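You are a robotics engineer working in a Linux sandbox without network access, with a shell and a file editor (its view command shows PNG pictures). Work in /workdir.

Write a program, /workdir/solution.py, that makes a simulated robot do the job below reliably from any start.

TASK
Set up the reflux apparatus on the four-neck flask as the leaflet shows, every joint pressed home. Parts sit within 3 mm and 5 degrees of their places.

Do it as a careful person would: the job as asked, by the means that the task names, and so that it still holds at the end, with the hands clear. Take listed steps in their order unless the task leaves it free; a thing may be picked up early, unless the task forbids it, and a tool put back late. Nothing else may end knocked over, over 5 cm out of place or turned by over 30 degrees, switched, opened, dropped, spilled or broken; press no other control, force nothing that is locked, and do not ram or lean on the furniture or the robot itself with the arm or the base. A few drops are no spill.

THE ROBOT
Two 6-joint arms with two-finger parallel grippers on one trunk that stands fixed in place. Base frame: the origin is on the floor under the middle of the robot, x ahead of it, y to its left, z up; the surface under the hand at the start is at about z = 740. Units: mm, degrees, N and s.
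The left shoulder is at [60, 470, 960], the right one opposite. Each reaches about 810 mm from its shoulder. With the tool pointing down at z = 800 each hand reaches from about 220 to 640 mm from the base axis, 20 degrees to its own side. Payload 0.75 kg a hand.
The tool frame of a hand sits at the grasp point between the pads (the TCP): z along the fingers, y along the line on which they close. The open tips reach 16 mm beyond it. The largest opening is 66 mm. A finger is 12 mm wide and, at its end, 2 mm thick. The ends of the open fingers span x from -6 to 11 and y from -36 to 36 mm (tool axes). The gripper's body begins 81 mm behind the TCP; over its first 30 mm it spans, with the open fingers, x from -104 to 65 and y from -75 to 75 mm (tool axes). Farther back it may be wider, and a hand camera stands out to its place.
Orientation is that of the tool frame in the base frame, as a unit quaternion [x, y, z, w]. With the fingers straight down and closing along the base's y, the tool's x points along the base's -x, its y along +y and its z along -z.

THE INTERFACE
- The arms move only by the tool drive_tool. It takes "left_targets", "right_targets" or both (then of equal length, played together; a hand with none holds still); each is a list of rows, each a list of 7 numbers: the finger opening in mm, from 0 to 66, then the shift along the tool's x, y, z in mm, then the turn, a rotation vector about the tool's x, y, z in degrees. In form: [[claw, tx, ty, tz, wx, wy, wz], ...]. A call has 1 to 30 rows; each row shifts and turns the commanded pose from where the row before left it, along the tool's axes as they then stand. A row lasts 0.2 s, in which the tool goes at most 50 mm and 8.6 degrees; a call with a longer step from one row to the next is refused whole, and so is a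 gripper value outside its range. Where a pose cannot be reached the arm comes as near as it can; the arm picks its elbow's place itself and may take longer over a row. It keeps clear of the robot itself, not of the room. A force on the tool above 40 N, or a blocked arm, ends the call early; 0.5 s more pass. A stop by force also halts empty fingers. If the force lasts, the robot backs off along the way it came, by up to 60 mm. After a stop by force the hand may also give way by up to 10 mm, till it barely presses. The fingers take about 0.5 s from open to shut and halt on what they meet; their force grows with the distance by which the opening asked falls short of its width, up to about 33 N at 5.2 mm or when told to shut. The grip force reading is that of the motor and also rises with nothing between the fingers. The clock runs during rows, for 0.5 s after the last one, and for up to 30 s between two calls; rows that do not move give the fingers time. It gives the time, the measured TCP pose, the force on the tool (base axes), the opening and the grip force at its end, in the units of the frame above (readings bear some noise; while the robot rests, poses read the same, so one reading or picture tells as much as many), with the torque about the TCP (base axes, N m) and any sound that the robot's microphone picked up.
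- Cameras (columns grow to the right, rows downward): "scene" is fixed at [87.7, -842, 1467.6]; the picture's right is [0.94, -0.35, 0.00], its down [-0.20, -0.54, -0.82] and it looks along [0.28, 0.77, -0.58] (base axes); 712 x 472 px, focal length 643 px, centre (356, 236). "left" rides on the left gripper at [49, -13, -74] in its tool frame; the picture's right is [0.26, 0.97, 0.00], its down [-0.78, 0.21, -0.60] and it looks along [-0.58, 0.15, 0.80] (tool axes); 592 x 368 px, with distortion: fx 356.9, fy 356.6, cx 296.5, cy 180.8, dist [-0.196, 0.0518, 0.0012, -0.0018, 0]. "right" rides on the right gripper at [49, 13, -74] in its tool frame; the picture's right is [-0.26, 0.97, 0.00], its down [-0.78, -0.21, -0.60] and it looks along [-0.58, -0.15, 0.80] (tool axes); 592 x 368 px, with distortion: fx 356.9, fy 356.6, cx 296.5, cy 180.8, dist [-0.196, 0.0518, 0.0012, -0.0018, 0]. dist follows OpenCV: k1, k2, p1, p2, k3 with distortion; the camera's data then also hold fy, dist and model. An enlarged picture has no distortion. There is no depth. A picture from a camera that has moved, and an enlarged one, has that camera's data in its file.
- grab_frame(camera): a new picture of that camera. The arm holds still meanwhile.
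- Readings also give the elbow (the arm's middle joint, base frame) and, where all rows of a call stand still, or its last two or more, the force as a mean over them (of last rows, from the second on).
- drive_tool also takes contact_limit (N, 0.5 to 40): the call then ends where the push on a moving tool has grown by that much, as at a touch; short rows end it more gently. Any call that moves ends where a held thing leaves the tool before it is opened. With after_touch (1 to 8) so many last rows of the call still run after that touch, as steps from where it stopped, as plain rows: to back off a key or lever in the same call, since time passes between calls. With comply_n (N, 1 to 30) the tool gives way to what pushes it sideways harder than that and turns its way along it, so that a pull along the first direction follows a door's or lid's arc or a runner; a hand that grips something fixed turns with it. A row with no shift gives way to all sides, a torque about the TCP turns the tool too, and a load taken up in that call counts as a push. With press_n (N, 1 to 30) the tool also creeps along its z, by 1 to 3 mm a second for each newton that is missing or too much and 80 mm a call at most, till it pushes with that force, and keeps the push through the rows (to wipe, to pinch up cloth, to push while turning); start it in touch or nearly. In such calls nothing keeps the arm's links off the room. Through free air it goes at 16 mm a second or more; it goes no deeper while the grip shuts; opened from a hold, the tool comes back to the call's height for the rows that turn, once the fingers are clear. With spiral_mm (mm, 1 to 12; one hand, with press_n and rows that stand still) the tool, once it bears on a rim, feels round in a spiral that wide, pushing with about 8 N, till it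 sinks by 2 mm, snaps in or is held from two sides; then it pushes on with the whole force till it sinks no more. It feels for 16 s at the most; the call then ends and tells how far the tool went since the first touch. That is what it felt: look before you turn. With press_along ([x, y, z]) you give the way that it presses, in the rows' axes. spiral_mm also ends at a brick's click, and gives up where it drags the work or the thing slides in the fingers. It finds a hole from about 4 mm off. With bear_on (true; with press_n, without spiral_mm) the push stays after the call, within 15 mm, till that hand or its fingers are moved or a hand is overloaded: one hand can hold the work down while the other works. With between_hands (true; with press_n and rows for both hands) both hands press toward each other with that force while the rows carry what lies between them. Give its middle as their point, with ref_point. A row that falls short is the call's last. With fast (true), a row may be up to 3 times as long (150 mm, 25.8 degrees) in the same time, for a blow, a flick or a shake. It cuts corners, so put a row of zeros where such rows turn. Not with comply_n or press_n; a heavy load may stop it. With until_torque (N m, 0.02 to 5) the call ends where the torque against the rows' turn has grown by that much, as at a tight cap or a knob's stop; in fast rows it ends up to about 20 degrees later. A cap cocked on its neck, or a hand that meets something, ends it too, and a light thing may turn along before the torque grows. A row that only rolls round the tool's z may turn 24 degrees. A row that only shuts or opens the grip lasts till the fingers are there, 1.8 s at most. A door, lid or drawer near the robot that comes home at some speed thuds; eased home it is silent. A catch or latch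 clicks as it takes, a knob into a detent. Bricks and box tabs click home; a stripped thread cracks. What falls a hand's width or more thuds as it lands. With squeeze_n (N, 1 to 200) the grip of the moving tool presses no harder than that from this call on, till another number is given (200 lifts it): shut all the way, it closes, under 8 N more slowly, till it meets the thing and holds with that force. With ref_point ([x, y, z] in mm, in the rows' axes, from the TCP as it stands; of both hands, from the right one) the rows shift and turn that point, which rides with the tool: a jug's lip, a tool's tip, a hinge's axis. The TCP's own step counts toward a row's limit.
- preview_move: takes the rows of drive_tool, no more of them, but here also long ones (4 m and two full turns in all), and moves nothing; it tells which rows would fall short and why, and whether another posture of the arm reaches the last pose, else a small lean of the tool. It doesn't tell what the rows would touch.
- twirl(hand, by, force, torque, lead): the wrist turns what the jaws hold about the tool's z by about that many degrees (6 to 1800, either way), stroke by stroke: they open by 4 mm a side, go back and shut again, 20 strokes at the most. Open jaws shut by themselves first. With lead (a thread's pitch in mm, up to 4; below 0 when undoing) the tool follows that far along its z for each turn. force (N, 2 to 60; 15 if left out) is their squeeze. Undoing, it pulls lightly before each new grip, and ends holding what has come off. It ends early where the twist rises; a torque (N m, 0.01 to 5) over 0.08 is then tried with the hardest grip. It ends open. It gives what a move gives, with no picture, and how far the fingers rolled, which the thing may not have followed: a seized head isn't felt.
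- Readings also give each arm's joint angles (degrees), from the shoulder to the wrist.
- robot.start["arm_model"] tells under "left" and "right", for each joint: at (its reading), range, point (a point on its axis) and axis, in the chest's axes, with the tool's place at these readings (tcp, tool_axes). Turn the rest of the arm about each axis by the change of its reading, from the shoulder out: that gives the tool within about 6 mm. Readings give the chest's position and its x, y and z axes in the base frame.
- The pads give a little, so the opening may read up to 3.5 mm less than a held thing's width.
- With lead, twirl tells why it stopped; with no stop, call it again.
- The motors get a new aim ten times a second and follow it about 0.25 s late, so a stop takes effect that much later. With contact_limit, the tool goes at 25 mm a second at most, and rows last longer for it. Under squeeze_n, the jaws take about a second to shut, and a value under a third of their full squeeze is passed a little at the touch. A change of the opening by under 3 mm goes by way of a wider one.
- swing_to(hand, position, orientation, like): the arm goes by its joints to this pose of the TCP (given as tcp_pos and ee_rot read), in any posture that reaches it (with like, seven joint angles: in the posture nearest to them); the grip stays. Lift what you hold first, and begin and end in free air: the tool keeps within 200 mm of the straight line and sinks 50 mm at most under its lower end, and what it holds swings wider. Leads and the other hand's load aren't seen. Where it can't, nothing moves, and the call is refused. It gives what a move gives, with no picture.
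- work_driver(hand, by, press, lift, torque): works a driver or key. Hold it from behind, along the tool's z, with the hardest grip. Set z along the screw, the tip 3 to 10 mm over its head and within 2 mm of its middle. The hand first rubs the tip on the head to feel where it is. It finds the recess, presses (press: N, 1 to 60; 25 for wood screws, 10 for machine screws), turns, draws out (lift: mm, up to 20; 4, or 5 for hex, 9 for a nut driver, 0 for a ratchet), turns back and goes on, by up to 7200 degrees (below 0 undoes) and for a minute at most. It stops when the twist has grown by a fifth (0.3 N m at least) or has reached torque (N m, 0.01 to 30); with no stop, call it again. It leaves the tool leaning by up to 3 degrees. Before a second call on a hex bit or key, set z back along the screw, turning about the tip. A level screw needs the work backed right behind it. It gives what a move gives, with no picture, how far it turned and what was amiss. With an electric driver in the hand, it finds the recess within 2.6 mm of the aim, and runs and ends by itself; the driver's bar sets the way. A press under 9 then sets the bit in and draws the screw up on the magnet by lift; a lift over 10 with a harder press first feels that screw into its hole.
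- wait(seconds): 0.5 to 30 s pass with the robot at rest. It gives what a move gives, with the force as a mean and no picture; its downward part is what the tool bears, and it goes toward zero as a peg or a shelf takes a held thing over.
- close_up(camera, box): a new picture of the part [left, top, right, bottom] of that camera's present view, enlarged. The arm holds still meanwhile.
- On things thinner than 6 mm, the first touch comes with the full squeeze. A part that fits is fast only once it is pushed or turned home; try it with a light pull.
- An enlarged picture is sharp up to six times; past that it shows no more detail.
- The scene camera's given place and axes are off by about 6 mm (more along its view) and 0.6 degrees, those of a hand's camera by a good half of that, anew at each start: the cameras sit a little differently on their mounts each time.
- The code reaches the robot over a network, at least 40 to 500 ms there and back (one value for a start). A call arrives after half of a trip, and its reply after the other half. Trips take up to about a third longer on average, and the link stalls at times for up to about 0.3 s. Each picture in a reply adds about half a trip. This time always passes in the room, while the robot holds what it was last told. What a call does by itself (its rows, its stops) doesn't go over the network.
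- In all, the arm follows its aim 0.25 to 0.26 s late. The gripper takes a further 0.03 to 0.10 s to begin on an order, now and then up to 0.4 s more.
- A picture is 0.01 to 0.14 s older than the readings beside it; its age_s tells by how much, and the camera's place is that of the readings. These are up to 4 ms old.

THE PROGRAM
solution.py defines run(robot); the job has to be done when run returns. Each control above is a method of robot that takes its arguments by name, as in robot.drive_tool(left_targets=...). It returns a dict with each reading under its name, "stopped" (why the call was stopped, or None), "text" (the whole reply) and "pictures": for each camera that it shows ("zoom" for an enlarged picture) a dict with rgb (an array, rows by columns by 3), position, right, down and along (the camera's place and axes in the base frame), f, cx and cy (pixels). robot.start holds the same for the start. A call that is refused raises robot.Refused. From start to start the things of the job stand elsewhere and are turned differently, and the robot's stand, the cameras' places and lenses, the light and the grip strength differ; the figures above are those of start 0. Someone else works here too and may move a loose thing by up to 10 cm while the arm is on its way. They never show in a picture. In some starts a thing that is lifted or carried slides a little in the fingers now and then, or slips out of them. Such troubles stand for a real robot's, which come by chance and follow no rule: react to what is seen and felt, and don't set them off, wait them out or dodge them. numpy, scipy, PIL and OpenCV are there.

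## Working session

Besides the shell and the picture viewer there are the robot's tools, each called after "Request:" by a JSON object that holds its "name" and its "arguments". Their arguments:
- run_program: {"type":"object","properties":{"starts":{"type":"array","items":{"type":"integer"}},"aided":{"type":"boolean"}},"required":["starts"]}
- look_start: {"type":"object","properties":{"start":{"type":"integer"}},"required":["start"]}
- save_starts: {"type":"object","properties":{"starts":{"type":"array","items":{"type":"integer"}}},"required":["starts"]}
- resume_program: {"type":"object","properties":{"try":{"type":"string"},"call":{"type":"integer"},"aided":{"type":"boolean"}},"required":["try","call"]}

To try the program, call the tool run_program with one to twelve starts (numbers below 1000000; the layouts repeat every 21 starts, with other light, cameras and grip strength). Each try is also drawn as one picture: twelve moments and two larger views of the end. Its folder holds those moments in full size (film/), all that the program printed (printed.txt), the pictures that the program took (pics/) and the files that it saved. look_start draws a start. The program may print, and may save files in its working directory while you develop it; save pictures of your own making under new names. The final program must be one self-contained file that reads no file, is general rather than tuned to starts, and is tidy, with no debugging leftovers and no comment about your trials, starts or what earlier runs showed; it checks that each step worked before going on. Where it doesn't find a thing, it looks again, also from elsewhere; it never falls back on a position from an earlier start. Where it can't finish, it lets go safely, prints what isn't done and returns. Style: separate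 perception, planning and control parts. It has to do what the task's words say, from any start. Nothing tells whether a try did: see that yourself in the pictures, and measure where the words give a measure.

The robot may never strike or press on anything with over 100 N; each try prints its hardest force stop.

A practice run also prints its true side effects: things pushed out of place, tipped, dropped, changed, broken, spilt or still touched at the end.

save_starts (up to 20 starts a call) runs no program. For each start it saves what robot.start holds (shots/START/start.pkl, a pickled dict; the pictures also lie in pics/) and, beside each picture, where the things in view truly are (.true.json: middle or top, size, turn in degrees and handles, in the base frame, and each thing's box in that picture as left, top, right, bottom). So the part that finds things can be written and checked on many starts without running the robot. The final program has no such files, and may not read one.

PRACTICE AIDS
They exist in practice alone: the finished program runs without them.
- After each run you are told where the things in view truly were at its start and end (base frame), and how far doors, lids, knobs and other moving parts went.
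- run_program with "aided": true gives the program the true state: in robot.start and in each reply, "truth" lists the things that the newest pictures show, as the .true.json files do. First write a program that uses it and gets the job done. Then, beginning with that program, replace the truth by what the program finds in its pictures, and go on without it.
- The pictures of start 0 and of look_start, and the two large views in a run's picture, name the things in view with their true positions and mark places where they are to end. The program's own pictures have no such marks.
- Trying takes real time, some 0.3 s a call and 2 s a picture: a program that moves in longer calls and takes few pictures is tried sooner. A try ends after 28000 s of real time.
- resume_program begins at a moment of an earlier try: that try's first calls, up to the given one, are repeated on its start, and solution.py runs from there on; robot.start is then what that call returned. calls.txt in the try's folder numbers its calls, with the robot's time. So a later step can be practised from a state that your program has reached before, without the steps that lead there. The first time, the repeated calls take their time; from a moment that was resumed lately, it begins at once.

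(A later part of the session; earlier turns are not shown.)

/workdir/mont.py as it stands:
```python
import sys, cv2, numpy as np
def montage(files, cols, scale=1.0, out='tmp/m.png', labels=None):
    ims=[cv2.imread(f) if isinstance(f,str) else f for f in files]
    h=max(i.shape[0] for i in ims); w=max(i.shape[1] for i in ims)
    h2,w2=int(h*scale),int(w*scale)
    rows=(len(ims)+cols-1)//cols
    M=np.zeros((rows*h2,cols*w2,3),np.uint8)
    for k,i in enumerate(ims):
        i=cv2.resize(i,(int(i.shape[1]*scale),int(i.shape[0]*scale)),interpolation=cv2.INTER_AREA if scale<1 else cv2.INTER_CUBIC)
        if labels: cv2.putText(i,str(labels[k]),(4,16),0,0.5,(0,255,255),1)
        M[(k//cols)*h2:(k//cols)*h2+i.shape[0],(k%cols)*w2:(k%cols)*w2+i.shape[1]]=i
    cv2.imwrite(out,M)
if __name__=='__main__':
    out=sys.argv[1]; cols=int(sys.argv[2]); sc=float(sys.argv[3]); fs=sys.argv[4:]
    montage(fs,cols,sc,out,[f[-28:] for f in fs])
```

Request:
{"name": "run_program", "arguments": {"starts": [1]}}

```text
start 1: the program ran to its end; ended at 4 s after 10 calls; force stops 0; side effects: none; picture: runs/003_start1/film.png
truly, at the start (base frame, mm): red septum middle [292.0, -115.0, 761.0], turned 6.0 degrees; thermometer adapter middle [272.0, -14.0, 769.0], turned -37.0 degrees; dropping funnel middle [440.0, 72.0, 830.0], turned -136.0 degrees; bulb condenser middle [394.0, 177.0, 834.0], turned 174.0 degrees; yellow thermometer middle [476.0, 129.0, 861.0], turned -82.0 degrees; green stopper middle [489.0, -14.0, 774.0], turned 7.0 degrees; drying tube middle [433.0, -295.0, 783.0], turned 10.0 degrees; glassware holder middle [377.0, -237.0, 759.0], turned -94.0 degrees; leaflet middle [626.0, -170.0, 873.0], turned -91.0 degrees; glassware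 holder middle [476.0, 129.0, 782.0], turned -82.0 degrees
truly, at the end (base frame, mm): red septum middle [292.0, -115.0, 761.0], turned 6.0 degrees; thermometer adapter middle [272.0, -14.0, 769.0], turned -37.0 degrees; dropping funnel middle [440.0, 72.0, 830.0], turned -136.0 degrees; bulb condenser middle [394.0, 177.0, 834.0], turned 174.0 degrees; yellow thermometer middle [476.0, 129.0, 861.0], turned -82.0 degrees; green stopper middle [489.0, -14.0, 774.0], turned 7.0 degrees; drying tube middle [433.0, -295.0, 783.0], turned 10.0 degrees; scrap tray middle [315.0, 395.0, 754.0], turned -90.0 degrees; white liner middle [415.0, -690.0, 785.0], turned -90.0 degrees; clogged cartridge middle [470.0, 380.0, 770.0], turned -90.0 degrees; glassware holder middle [377.0, -237.0, 759.0], turned -94.0 degrees; filter hood middle [450.0, 490.0, 784.0], turned -90.0 degrees; liner lid middle [325.0, -690.0, 747.0], turned -90.0 degrees; clamp knob middle [300.0, 530.0, 754.0], turned -90.0 degrees; glassware holder middle [476.0, 129.0, 782.0], turned -82.0 degrees
 1337.3, 'cx': 98.8, 'cy': 533.4, 'age_s': 0.087, 'rgb': (472, 712, 3)}
5.55 times; it has an f, cx and cy of its own
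{'position': array([  81.1, -151.2, 1805.3]), 'right': array([ 0.2826, -0.9592,  0.    ]), 'down': array([-0.9188, -0.2707, -0.2874]), 'along': array([ 0.2757,  0.0812, -0.9578]), 'f': 3146.7, 'cx': 195.0, 'cy': 1171.7, 'age_s': 0.093, 'rgb': (472, 712, 3)}
5.24 times; it has an f, cx and cy of its own
{'position': array([  81.1, -151.2, 1805.3]), 'right': array([ 0.2826, -0.9592,  0.    ]), 'down': array([-0.9188, -0.2707, -0.2874]), 'along': array([ 0.2757,  0.0812, -0.9578]), 'f': 2971.9, 'cx': -202.5, 'cy': 1054.1, 'age_s': 0.075, 'rgb': (472, 712, 3)}
5.24 times; it has an f, cx and cy of its own
{'position': array([  81.1, -151.2, 1805.3]), 'right': array([ 0.2826, -0.9592,  0.    ]), 'down': array([-0.9188, -0.2707, -0.2874]), 'along': array([ 0.2757,  0.0812, -0.9578]), 'f': 2971.9, 'cx': -661.4, 'cy': 975.5, 'age_s': 0.095, 'rgb': (472, 712, 3)}
5.55 times; it has an f, cx and cy of its own
{'position': array([  81.1, -151.2, 1805.3]), 'right': array([ 0.2826, -0.9592,  0.    ]), 'down': array([-0.9188, -0.2707, -0.2874]), 'along': array([ 0.2757,  0.0812, -0.9578]), 'f': 3146.7, 'cx': 236.6, 'cy': 783.0, 'age_s': 0.088, 'rgb': (472, 712, 3)}
5.24 times; it has an f, cx and cy of its own
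{'position': array([  81.1, -151.2, 1805.3]), 'right': array([ 0.2826, -0.9592,  0.    ]), 'down': array([-0.9188, -0.2707, -0.2874]), 'along': array([ 0.2757,  0.0812, -0.9578]), 'f': 2971.9, 'cx': -150.1, 'cy': 687.0, 'age_s': 0.07, 'rgb': (472, 712, 3)}
5.24 times; it has an f, cx and cy of its own
{'position': array([  81.1, -151.2, 1805.3]), 'right': array([ 0.2826, -0.9592,  0.    ]), 'down': array([-0.9188, -0.2707, -0.2874]), 'along': array([ 0.2757,  0.0812, -0.9578]), 'f': 2971.9, 'cx': -569.6, 'cy': 608.4, 'age_s': 0.09, 'rgb': (472, 712, 3)}
4.29 times; it has an f, cx and cy of its own
{'position': array([  81.1, -151.2, 1805.3]), 'right': array([ 0.2826, -0.9592,  0.    ]), 'down': array([-0.9188, -0.2707, -0.2874]), 'along': array([ 0.2757,  0.0812, -0.9578]), 'f': 2431.5, 'cx': 381.7, 'cy': 326.1, 'age_s': 0.076, 'rgb': (472, 712, 3)}
3.63 times; it has an f, cx and cy of its own
{'position': array([  81.1, -151.2, 1805.3]), 'right': array([ 0.2826, -0.9592,  0.    ]), 'down': array([-0.9188, -0.2707, -0.2874]), 'along': array([ 0.2757,  0.0812, -0.9578]), 'f': 2057.5, 'cx': 631.9, 'cy': 493.8, 'age_s': 0.092, 'rgb': (472, 712, 3)}
```

```bash
cd /workdir; ls -R runs/003_start1; cat runs/003_start1/calls.txt; head -c 4000 runs/003_start1/printed.txt; python3 mont.py tmp/a.png 3 0.9 runs/003_start1/pics/*zoom*.png
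```

```text
runs/003_start1:
calls.txt
film
film.png
pics
printed.txt
solution.py

runs/003_start1/film:
00_0s.png
01_0s.png
02_0s.png
03_0s.png
04_0s.png
05_0s.png
06_4s.png
07_4s.png
08_4s.png
09_4s.png
10_4s.png
11_4s.png

runs/003_start1/pics:
000_left.json
000_left.png
000_right.json
000_right.png
000_scene.json
000_scene.png
002_zoom.json
002_zoom.png
003_zoom.json
003_zoom.png
004_zoom.json
004_zoom.png
005_zoom.json
005_zoom.png
006_zoom.json
006_zoom.png
007_zoom.json
007_zoom.png
008_zoom.json
008_zoom.png
009_zoom.json
009_zoom.png
010_zoom.json
010_zoom.png
1 1.8 s drive_tool
2 2.0 s close_up
3 2.2 s close_up
4 2.5 s close_up
5 2.7 s close_up
6 2.9 s close_up
7 3.2 s close_up
8 3.4 s close_up
9 3.7 s close_up
10 4.0 s close_up
['Refused', '__class__', '__delattr__', '__dict__', '__dir__', '__doc__', '__eq__', '__firstlineno__', '__format__', '__ge__', '__getattr__', '__getattribute__', '__getstate__', '__gt__', '__hash__', '__init__', '__init_subclass__', '__le__', '__lt__', '__module__', '__ne__', '__new__', '__reduce__', '__reduce_ex__', '__repr__', '__setattr__', '__sizeof__', '__static_attributes__', '__str__', '__subclasshook__', '__weakref__', '_answer', '_n', 'start']
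time: 1.8
left_tcp_pos: [283.5, 309.0, 1086.0]
left_ee_rot: [0.0, 1.0, 0.004, -0.006]
left_ft_force: [1.8, -1.9, 1.4]
left_moment: [0.01, 0.04, 0.04]
left_grip_width: 65.9
left_finger_force: 0.0
left_joint angles: [35.8, -15.2, 0.0, 101.3, 0.0, 94.7, 35.7]
left_elbow: [39.7, 481.1, 1264.7]
right_tcp_pos: [361.0, -456.9, 1060.5]
right_ee_rot: [-0.002, 1.0, -0.002, -0.011]
right_ft_force: [3.9, 0.6, 1.1]
right_moment: [-0.03, 0.01, -0.04]
right_grip_width: 65.9
right_finger_force: 0.0
right_joint angles: [2.6, -10.1, 0.0, 101.2, -0.2, 90.3, 2.3]
right_elbow: [68.8, -469.3, 1269.0]
left joints allow a turn about the tool's z of: [210.0, -140.0]
right joints allow a turn about the tool's z of: [170.0, -170.0]
chest position: [0.1, -0.0, 960.1]
chest axes: [[1.0, 0.0, 0.0], [0.0, 1.0, 0.0], [0.0, 0.0, 1.0]]
{'stopped': None, 'time': 1.8, 'left_tcp_pos': [283.5, 309.0, 1086.0], 'left_ee_rot': [0.0, 1.0, 0.004, -0.006], 'left_ft_force': [1.8, -1.9, 1.4], 'left_moment': [0.01, 0.04, 0.04], 'left_grip_width': 65.9, 'left_finger_force': 0.0, 'left_joint angles': [35.8, -15.2, 0.0, 101.3, 0.0, 94.7, 35.7], 'left_elbow': [39.7, 481.1, 1264.7], 'right_tcp_pos': [361.0, -456.9, 1060.5], 'right_ee_rot': [-0.002, 1.0, -0.002, -0.011], 'right_ft_force': [3.9, 0.6, 1.1], 'right_moment': [-0.03, 0.01, -0.04], 'right_grip_width': 65.9, 'right_finger_force': 0.0, 'right_joint angles': [2.6, -10.1, 0.0, 101.2, -0.2, 90.3, 2.3], 'right_elbow': [68.8, -469.3, 1269.0], "left joints allow a turn about the tool's z of": [210.0, -140.0], "right joints allow a turn about the tool's z of": [170.0, -170.0], 'chest position': [0.1, -0.0, 960.1], 'chest axes': [[1.0, 0.0, 0.0], [0.0, 1.0, 0.0], [0.0, 0.0, 1.0]]}
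[]
2.36 times; it has an f, cx and cy of its own
{'position': array([  81.1, -151.2, 1805.3]), 'right': array([ 0.2826, -0.9592,  0.    ]), 'down': array([-0.9188, -0.2707, -0.2874]), 'along': array([ 0.2757,  0.0812, -0.9578]), 'f': 1337.3, 'cx': 98.8, 'cy': 533.4, 'age_s': 0.087, 'rgb': (472, 712, 3)}
5.55 times; it has an f, cx and cy of its own
{'position': array([  81.1, -151.2, 1805.3]), 'right': array([ 0.2826, -0.9592,  0.    ]), 'down': array([-0.9188, -0.2707, -0.2874]), 'along': array([ 0.2757,  0.0812, -0.9578]), 'f': 3146.7, 'cx': 195.0, 'cy': 1171.7, 'age_s': 0.093, 'rgb': (472, 712, 3)}
5.24 times; it has an f, cx and cy of its own
{'position': array([  81.1, -151.2, 1805.3]), 'right': array([ 0.2826, -0.9592,  0.    ]), 'down': array([-0.9188, -0.2707, -0.2874]), 'along': array([ 0.2757,  0.0812, -0.9578]), 'f': 2971.9, 'cx': -202.5, 'cy': 1054.1, 'age_s': 0.075, 'rgb': (472, 712, 3)}
5.24 times; it has an f, cx and cy of its own
{'position': array([  81.1, -151.2, 1805.3]), 'right': array([ 0.2826, -0.9592,  0.    ]), 'down': array([-0.9188, -0.2707, -0.2874]), 'along': array([ 0.2757,  0.0812, -0.9578]), 'f': 2971.9, 'cx': -661.4, 'cy': 975.5, 'age_s': 0.095, 'rgb': (472, 712, 3)}
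5.55 times; it has an f, cx and cy of its own
{'position': array([  81.1, -151.2, 1805.3]), 'right': array([ 0.2826, -0.9592,  0.    ]), 'down': array([-0.9188, -0.2707, -0.2874]), 'along': array([ 0.2757,  0.0812, -0.9578]), 'f': 3146.7, 'cx': 236.6, 'cy': 783.0, 'age_s': 0.088, 'rgb': (472, 712, 3)}
5.24 times; it has an f, cx and cy of its own
{'position': array([  81.1, -151.2, 1805.3]), 'right': array([ 0.2826, -0.9592,  0.    ]), 'down': array([-0.9188, -0.2707, -0.2874]), 'along': array([ 0.2757,  0.0812, -0.9578]), 'f': 2971.9, 'cx': -150.1, 'cy': 687.0, 'age_s': 0.07, 'rgb': (472, 712, 3)}
5.24 times
```

View /workdir/tmp/a.png

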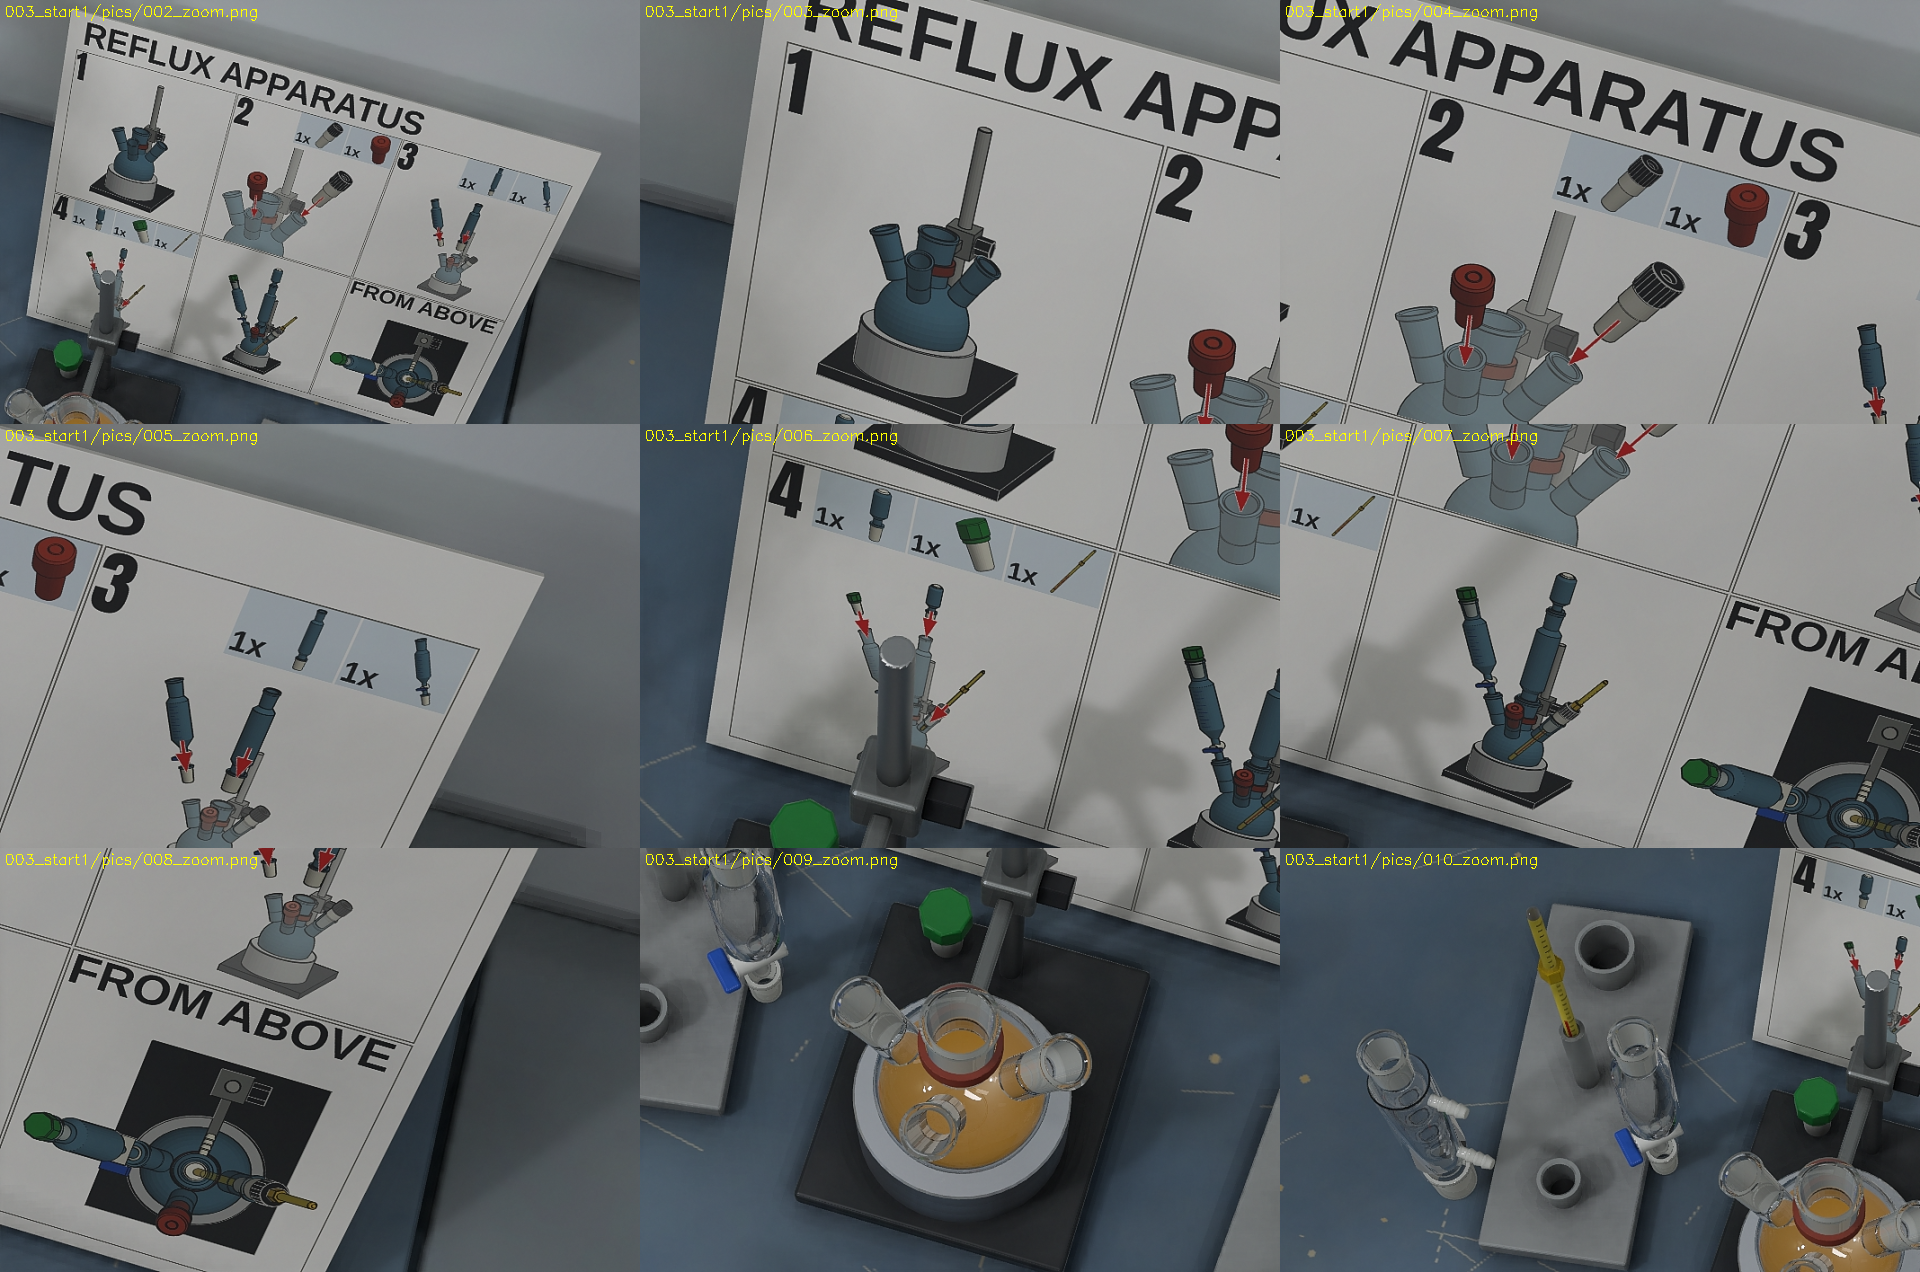

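View /workdir/runs/003_start1/film.png

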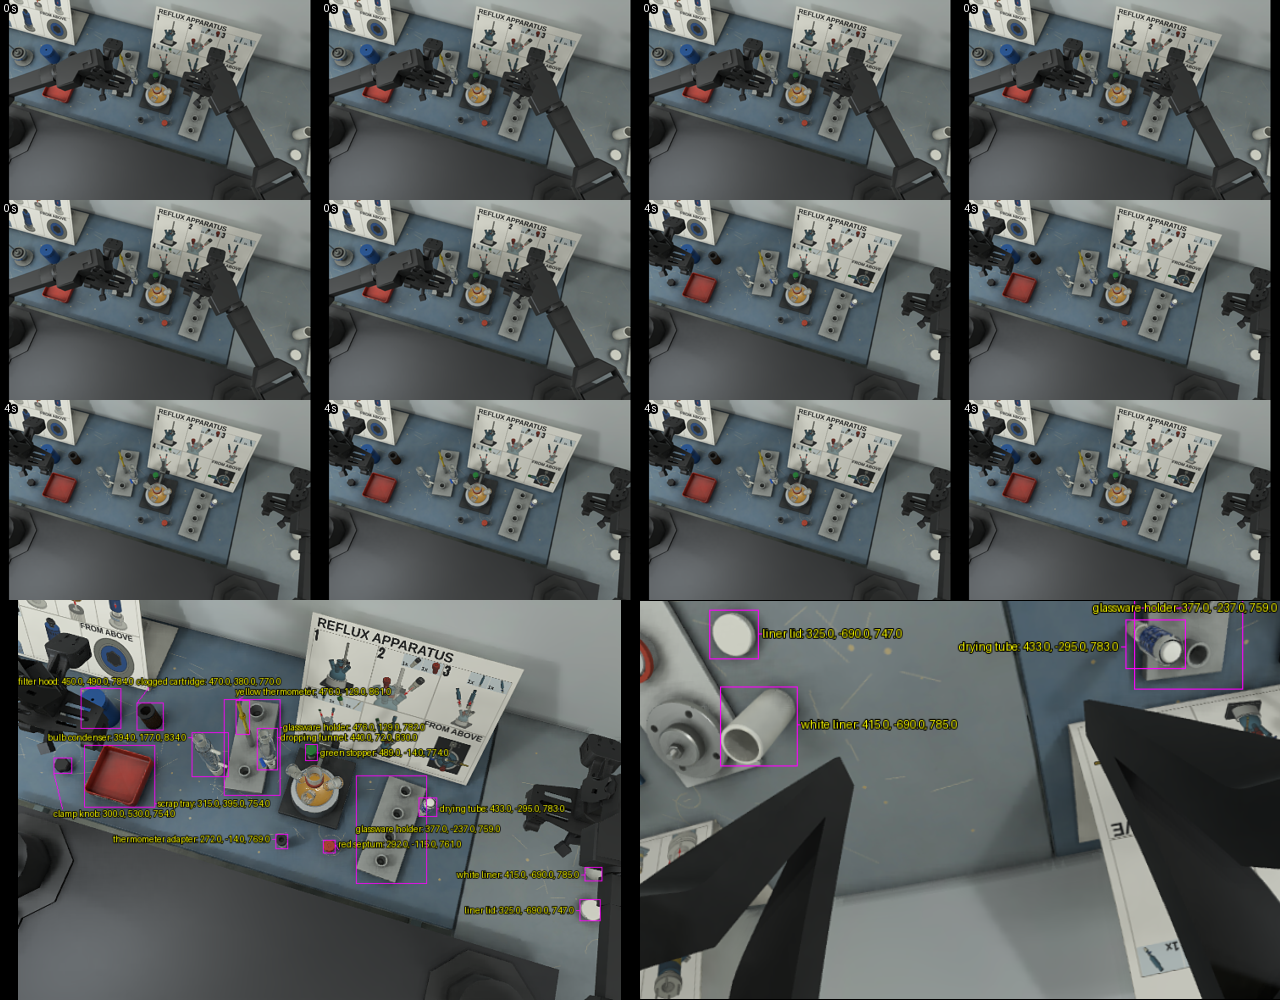

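```bash
cd /workdir; which gcc g++ cc clang; python3 --version; lscpu | egrep "Model name|Flags" | cut -c1-1500; python3 - <<'EOF'
import numpy as np,time
a=np.random.rand(2000,2000).astype('f4');t=time.time();a@a;a@a;print(32/(time.time()-t),'GFLOPS')
import json
for s in range(20):
    th={}
    for c in ['scene','left','right']:
        for t in json.load(open(f'shots/{s}/pics/000_{c}.true.json'))['things']:
            th[(t['name'],tuple(t['centre']))]=t
    for k,t in th.items():
        if t['tilt']!=0: print(s,t)
EOF
df -h /workdir
```

```text
Python 3.13.15
215.56959874337275 GFLOPS
2 {'name': 'thermometer adapter', 'centre': [563.0, -371.0, 751.0], 'size': [24.0, 24.0, 58.0], 'yaw': -168.0, 'tilt': 86, 'foot_top_z': [734.0, 767.0], 'box': [235, 183, 277, 209]}
4 {'name': 'dropping funnel', 'centre': [532.0, 364.0, 757.0], 'size': [32.0, 39.0, 181.0], 'yaw': -100.0, 'tilt': 92, 'foot_top_z': [732.0, 782.0]}
5 {'name': 'green stopper', 'centre': [423.0, -310.0, 751.0], 'size': [27.0, 27.0, 44.0], 'yaw': -11.0, 'tilt': 82, 'foot_top_z': [730.0, 772.0], 'box': [179, 125, 215, 146]}
7 {'name': 'dropping funnel', 'centre': [613.0, -163.0, 818.0], 'size': [32.0, 39.0, 181.0], 'yaw': 178.0, 'tilt': 36, 'foot_top_z': [734.0, 901.0], 'box': [321, 186, 365, 295]}
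7 {'name': 'bulb condenser', 'centre': [545.0, -121.0, 770.0], 'size': [34.0, 55.0, 189.0], 'yaw': 140.0, 'tilt': 75, 'foot_top_z': [714.0, 825.0], 'box': [306, 149, 415, 187]}
11 {'name': 'thermometer adapter', 'centre': [296.0, -390.0, 751.0], 'size': [24.0, 24.0, 58.0], 'yaw': -2.0, 'tilt': 86, 'foot_top_z': [734.0, 767.0], 'box': [97, -24, 160, 14]}
13 {'name': 'drying tube', 'centre': [511.0, -301.0, 754.0], 'size': [27.0, 27.0, 86.0], 'yaw': 145.0, 'tilt': 90, 'foot_top_z': [739.0, 769.0], 'box': [224, 135, 295, 169]}
14 {'name': 'bulb condenser', 'centre': [405.0, -210.0, 780.0], 'size': [34.0, 55.0, 189.0], 'yaw': -18.0, 'tilt': 76, 'foot_top_z': [729.0, 831.0], 'box': [263, 52, 411, 130]}
14 {'name': 'drying tube', 'centre': [234.0, -290.0, 754.0], 'size': [27.0, 27.0, 86.0], 'yaw': 95.0, 'tilt': 91, 'foot_top_z': [734.0, 773.0], 'box': [230, -32, 262, 6]}
15 {'name': 'red septum', 'centre': [298.0, -205.0, 761.0], 'size': [26.0, 26.0, 42.0], 'yaw': -34.0, 'tilt': 180, 'foot_top_z': [740.0, 782.0], 'box': [141, 31, 173, 62]}
15 {'name': 'drying tube', 'centre': [459.0, 219.0, 754.0], 'size': [27.0, 27.0, 86.0], 'yaw': 2.0, 'tilt': 90, 'foot_top_z': [735.0, 772.0], 'box': [540, 78, 573, 91]}
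18 {'name': 'red septum', 'centre': [521.0, -248.0, 762.0], 'size': [26.0, 26.0, 42.0], 'yaw': 50.0, 'tilt': 10, 'foot_top_z': [738.0, 786.0], 'box': [237, 241, 249, 268]}
18 {'name': 'bulb condenser', 'centre': [503.0, -177.0, 775.0], 'size': [34.0, 55.0, 189.0], 'yaw': -101.0, 'tilt': 76, 'foot_top_z': [732.0, 818.0], 'box': [214, 180, 347, 277]}
19 {'name': 'drying tube', 'centre': [400.0, -108.0, 753.0], 'size': [27.0, 27.0, 86.0], 'yaw': -25.0, 'tilt': 90, 'foot_top_z': [737.0, 769.0], 'box': [232, 108, 304, 135]}
Filesystem      Size  Used Avail Use% Mounted on
/dev/vda        252G  1.4G   80G   2% /which: no gcc in (/usr/local/sbin:/usr/local/bin:/usr/sbin:/usr/bin:/sbin:/bin)
which: no g++ in (/usr/local/sbin:/usr/local/bin:/usr/sbin:/usr/bin:/sbin:/bin)
which: no cc in (/usr/local/sbin:/usr/local/bin:/usr/sbin:/usr/bin:/sbin:/bin)
which: no clang in (/usr/local/sbin:/usr/local/bin:/usr/sbin:/usr/bin:/sbin:/bin)
bash: lscpu: command not found
```

```bash
mkdir -p /workdir/dev; cd /workdir; cat > dev/base.py <<'EOF'
import math, os, pickle, time
import numpy as np, cv2
from scipy.spatial.transform import Rotation as Rot

def unit(v):
    v=np.asarray(v,float); return v/np.linalg.norm(v)
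def rotv(v):
    return cv2.Rodrigues(np.asarray(v,float))[0]
def logr(R):
    return Rot.from_matrix(R).as_rotvec()
def pose(R,p):
    T=np.eye(4); T[:3,:3]=R; T[:3,3]=p; return T
def inv(T):
    return pose(T[:3,:3].T,-T[:3,:3].T@T[:3,3])
def tool_rot(az,pitch,roll=0):
    """az: heading of the fingers, pitch: 0 = straight down, 90 = level"""
    return Rot.from_euler('ZYZ',[az,180-pitch,roll],degrees=True).as_matrix()

class Kin:
    def __init__(s,start,side):
        m=start['arm_model'][side]; k=[0,1,3,4,5,6]
        C=np.array(start['chest axes']).T; c=np.array(start['chest position'])
        s.at=np.array(m['at'])[k]; s.rng=np.array(m['range'])[k]
        s.pt=np.array(m['point'])[k]@C.T+c; s.ax=np.array([unit(a) for a in np.array(m['axis'])[k]])@C.T
        s.T0=pose(Rot.from_matrix(C@np.array(m['tool_axes']).T).as_matrix(),C@np.array(m['tcp'])+c)
    def fk(s,q,full=False):
        T=np.eye(4); P=[];A=[]
        for i in range(6):
            P.append(T[:3,:3]@s.pt[i]+T[:3,3]);A.append(T[:3,:3]@s.ax[i])
            R=rotv(s.ax[i]*np.radians(q[i]-s.at[i])); T=T@pose(R,s.pt[i]-R@s.pt[i])
        T=T@s.T0
        return (T,np.array(P),np.array(A)) if full else T

def qof(r,side): return np.array(r[side+'_joint angles'])[[0,1,3,4,5,6]]
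def tcp(r,side): return pose(Rot.from_quat(r[side+'_ee_rot']).as_matrix(),r[side+'_tcp_pos'])

class Rig:
    def __init__(s,robot):
        s.robot=robot; s.r=robot.start; s.log=[]; s.pics=[]
        s.cmd={h:tcp(s.r,h) for h in('left','right')}; s.claw={'left':66,'right':66}
        s.kin={h:Kin(robot.start,h) for h in s.cmd}
    def T(s,h): return tcp(s.r,h)
    def rows(s,h,goal,step=30,turn=8):
        A=s.cmd[h]; dp=goal[:3,3]-A[:3,3]; w=logr(A[:3,:3].T@goal[:3,:3])
        n=max(1,int(np.ceil(max(np.linalg.norm(dp)/step,np.degrees(np.linalg.norm(w))/turn))))
        out=[]
        for i in range(n):
            R=A[:3,:3]@rotv(w*i/n)
            out.append([s.claw[h],*(R.T@dp/n),*np.degrees(w/n)])
        return [[float(x) for x in r] for r in out]
    def move(s,h,goal,step=30,turn=8,**kw):
        rows=s.rows(h,goal,step,turn)
        for i in range(0,len(rows),30):
            s.r=s.robot.drive_tool(**{h+'_targets':rows[i:i+30]},**kw)
            if s.r['stopped']: break
        s.cmd[h]=goal.copy()
        if s.r['stopped']: print('STOP',s.r['stopped']); s.cmd[h]=s.T(h)
        s.log.append((h,goal,{k:v for k,v in s.r.items() if k!='pictures'}))
        return s.r
    def err(s,h,goal):
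        T=s.T(h); return np.round(T[:3,3]-goal[:3,3],1),np.round(np.degrees(logr(T[:3,:3]@goal[:3,:3].T)),1)
    def shot(s,cam,box=None):
        r=s.robot.grab_frame(camera=cam) if box is None else s.robot.close_up(camera=cam,box=[float(b) for b in box])
        p=dict(r['pictures'][cam if box is None else 'zoom']); p['cam']=cam; p['box']=box; p['n']=s.robot._n
        p['read']={k:v for k,v in s.r.items() if k not in('pictures',)}; p['truth']=r.get('truth')
        s.pics.append(p); return p
    def save(s):
        pickle.dump({'pics':s.pics,'log':s.log,'start':s.robot.start},open('data.pkl','wb'))

def look_at(eye_tcp,az,pitch,roll): return pose(tool_rot(az,pitch,roll),eye_tcp)
EOF
cat > solution.py <<'EOF'
import sys,os,time
print(os.getcwd(), os.path.exists('/workdir/dev/base.py'), os.cpu_count())
sys.path.insert(0,'/workdir/dev')
from base import *
def run(robot):
    g=Rig(robot); t0=time.time()
    g.move('left',pose(tool_rot(0,0),[300,450,1100]))
    h='right'
    for p,az,pi,ro in [([400,-200,1100],0,0,0),([400,-100,1100],0,0,0),([400,-300,1100],0,0,0),([300,-200,1100],0,0,0),([450,-200,1050],0,0,0),
        ([400,-200,1050],0,0,40),([400,-200,1050],0,0,-40),([400,-200,1050],45,30,0),([400,-200,1050],45,30,90),([400,-200,1050],45,30,165),([400,-200,1050],45,60,165),([400,-200,1050],45,90,165),([400,-200,1050],45,60,90),([400,-200,1050],45,60,0)]:
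        G=pose(tool_rot(az,pi,ro),p); r=g.move(h,G)
        print(p,az,pi,ro,'err',*g.err(h,G),r[h+'_joint angles'],r[h+'_ft_force'],'fk',np.round(g.kin[h].fk(qof(r,h))[:3,3]-g.T(h)[:3,3],1),round(time.time()-t0,1))
        g.shot(h); print('  pic',round(time.time()-t0,1))
    g.move(h,pose(tool_rot(0,0),[400,-200,1050]))
    for d in [[1,0,0]]*8+[[-1,0,0]]*12+[[0,0,1]]*8+[[0,0,-1]]*12:
        G=g.cmd[h].copy(); G[:3,3]+=d; r=g.move(h,G); print(d,r[h+'_tcp_pos'],*g.err(h,G),r[h+'_joint angles'],r[h+'_ft_force'])
    print(time.time()-t0)
    print(r.keys()); print(g.pics[-1]['truth'])
    print(robot.preview_move(right_targets=[[66,0,300,0,0,0,0],[66,0,300,0,0,0,0]]))
    g.save()
EOF
```

```text
(no output)
```

Request:
{"name": "run_program", "arguments": {"starts": [0], "aided": true}}

```text
start 0: the program ran to its end; ended at 67 s after 71 calls; force stops 0; side effects: none; picture: runs/004_start0/film.png
truly, at the start (base frame, mm): red septum middle [283.0, -95.0, 761.0], turned -60.0 degrees; thermometer adapter middle [430.0, -278.0, 769.0], turned -40.0 degrees; dropping funnel middle [452.0, 132.0, 830.0], turned -7.0 degrees; bulb condenser middle [316.0, 131.0, 834.0], turned 168.0 degrees; yellow thermometer middle [359.0, 70.0, 861.0], turned -89.0 degrees; green stopper middle [324.0, -160.0, 762.0], turned -53.0 degrees; drying tube middle [501.0, -217.0, 795.0], turned -82.0 degrees; glassware holder middle [359.0, 70.0, 782.0], turned -89.0 degrees; glassware holder middle [380.0, -350.0, 759.0], turned -90.0 degrees; scrap tray middle [315.0, 295.0, 754.0], turned -90.0 degrees; leaflet middle [637.0, -281.0, 873.0], turned -91.0 degrees; clogged cartridge middle [470.0, 280.0, 770.0], turned -90.0 degrees
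truly, at the end (base frame, mm): red septum middle [283.0, -95.0, 761.0], turned -60.0 degrees; thermometer adapter middle [430.0, -278.0, 769.0], turned -40.0 degrees; dropping funnel middle [452.0, 132.0, 830.0], turned -7.0 degrees; bulb condenser middle [316.0, 131.0, 834.0], turned 168.0 degrees; yellow thermometer middle [359.0, 70.0, 861.0], turned -89.0 degrees; green stopper middle [324.0, -160.0, 762.0], turned -53.0 degrees; drying tube middle [501.0, -217.0, 795.0], turned -82.0 degrees; leaflet middle [637.0, -281.0, 873.0], turned -91.0 degrees; glassware holder middle [380.0, -350.0, 759.0], turned -90.0 degrees; clamp knob middle [300.0, 430.0, 754.0], turned -90.0 degrees; filter hood middle [450.0, 390.0, 784.0], turned -90.0 degrees; filter base middle [410.0, 530.0, 817.0], turned -90.0 degrees; scrap tray middle [315.0, 295.0, 754.0], turned -90.0 degrees; glassware holder middle [359.0, 70.0, 782.0], turned -89.0 degrees; clogged cartridge middle [470.0, 280.0, 770.0], turned -90.0 degrees; leaflet middle [639.0, 530.0, 873.0], turned -90.0 degrees
rom here)', 'right hand would fall short': 'row 1, 2 (row 1: the arm is stretched; short by 155.0 mm and 0.0 degrees; no clear posture reaches the last pose from here)', 'truth': [{'name': 'red septum', 'centre': [283.0, -95.0, 761.0], 'size': [26.0, 26.0, 42.0], 'yaw': -60.0, 'tilt': 0, 'foot_top_z': [740.0, 782.0]}, {'name': 'thermometer adapter', 'centre': [430.0, -278.0, 769.0], 'size': [24.0, 24.0, 58.0], 'yaw': -40.0, 'tilt': 0, 'foot_top_z': [740.0, 798.0]}, {'name': 'dropping funnel', 'centre': [452.0, 132.0, 830.0], 'size': [32.0, 39.0, 181.0], 'yaw': -7.0, 'tilt': 0, 'foot_top_z': [740.0, 921.0]}, {'name': 'bulb condenser', 'centre': [316.0, 131.0, 834.0], 'size': [34.0, 55.0, 189.0], 'yaw':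 168.0, 'tilt': 0, 'foot_top_z': [740.0, 929.0]}, {'name': 'yellow thermometer', 'centre': [359.0, 70.0, 861.0], 'size': [14.0, 12.0, 210.0], 'yaw': -89.0, 'tilt': 0, 'foot_top_z': [756.0, 966.0]}, {'name': 'green stopper', 'centre': [324.0, -160.0, 762.0], 'size': [27.0, 27.0, 44.0], 'yaw': -53.0, 'tilt': 0, 'foot_top_z': [740.0, 784.0]}, {'name': 'drying tube', 'centre': [501.0, -217.0, 795.0], 'size': [27.0, 27.0, 86.0], 'yaw': -82.0, 'tilt': 0, 'foot_top_z': [752.0, 838.0]}, {'name': 'leaflet', 'centre': [637.0, -281.0, 873.0], 'size': [420.0, 193.0, 265.0], 'yaw': -91.0, 'tilt': 0, 'foot_top_z': [740.0, 1005.0]}, {'name': 'glassware holder', 'centre': [380.0, -350.0, 759.0], 'size': [90.0, 230.0, 39.0], 'yaw': -90.0, 'tilt': 0, 'foot_top_z': [740.0, 779.0]}, {'name': 'clamp knob', 'centre': [300.0, 430.0, 754.0], 'size': [33.0, 33.0, 28.0], 'yaw': -90.0, 'tilt': 0, 'foot_top_z': [740.0, 768.0]}, {'name': 'filter hood', 'centre': [450.0, 390.0, 784.0], 'size': [58.0, 58.0, 88.0], 'yaw': -90.0, 'tilt': 0, 'foot_top_z': [740.0, 828.0]}, {'name': 'filter base', 'centre': [410.0, 530.0, 817.0], 'size': [90.0, 90.0, 155.0], 'yaw': -90.0, 'tilt': 0, 'foot_top_z': [740.0, 895.0]}, {'name': 'scrap tray', 'centre': [315.0, 295.0, 754.0], 'size': [120.0, 120.0, 28.0], 'yaw': -90.0, 'tilt': 0, 'foot_top_z': [740.0, 768.0]}, {'name': 'glassware holder', 'centre': [359.0, 70.0, 782.0], 'size': [90.0, 230.0, 85.0], 'yaw': -89.0, 'tilt': 0, 'foot_top_z': [740.0, 825.0]}, {'name': 'clogged cartridge', 'centre': [470.0, 280.0, 770.0], 'size': [42.0, 42.0, 60.0], 'yaw': -90.0, 'tilt': 0, 'foot_top_z': [740.0, 800.0]}, {'name': 'leaflet', 'centre': [639.0, 530.0, 873.0], 'size': [420.0, 193.0, 265.0], 'yaw': -90.0, 'tilt': 0, 'foot_top_z': [740.0, 1005.0]}], 'pictures': {}}
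```

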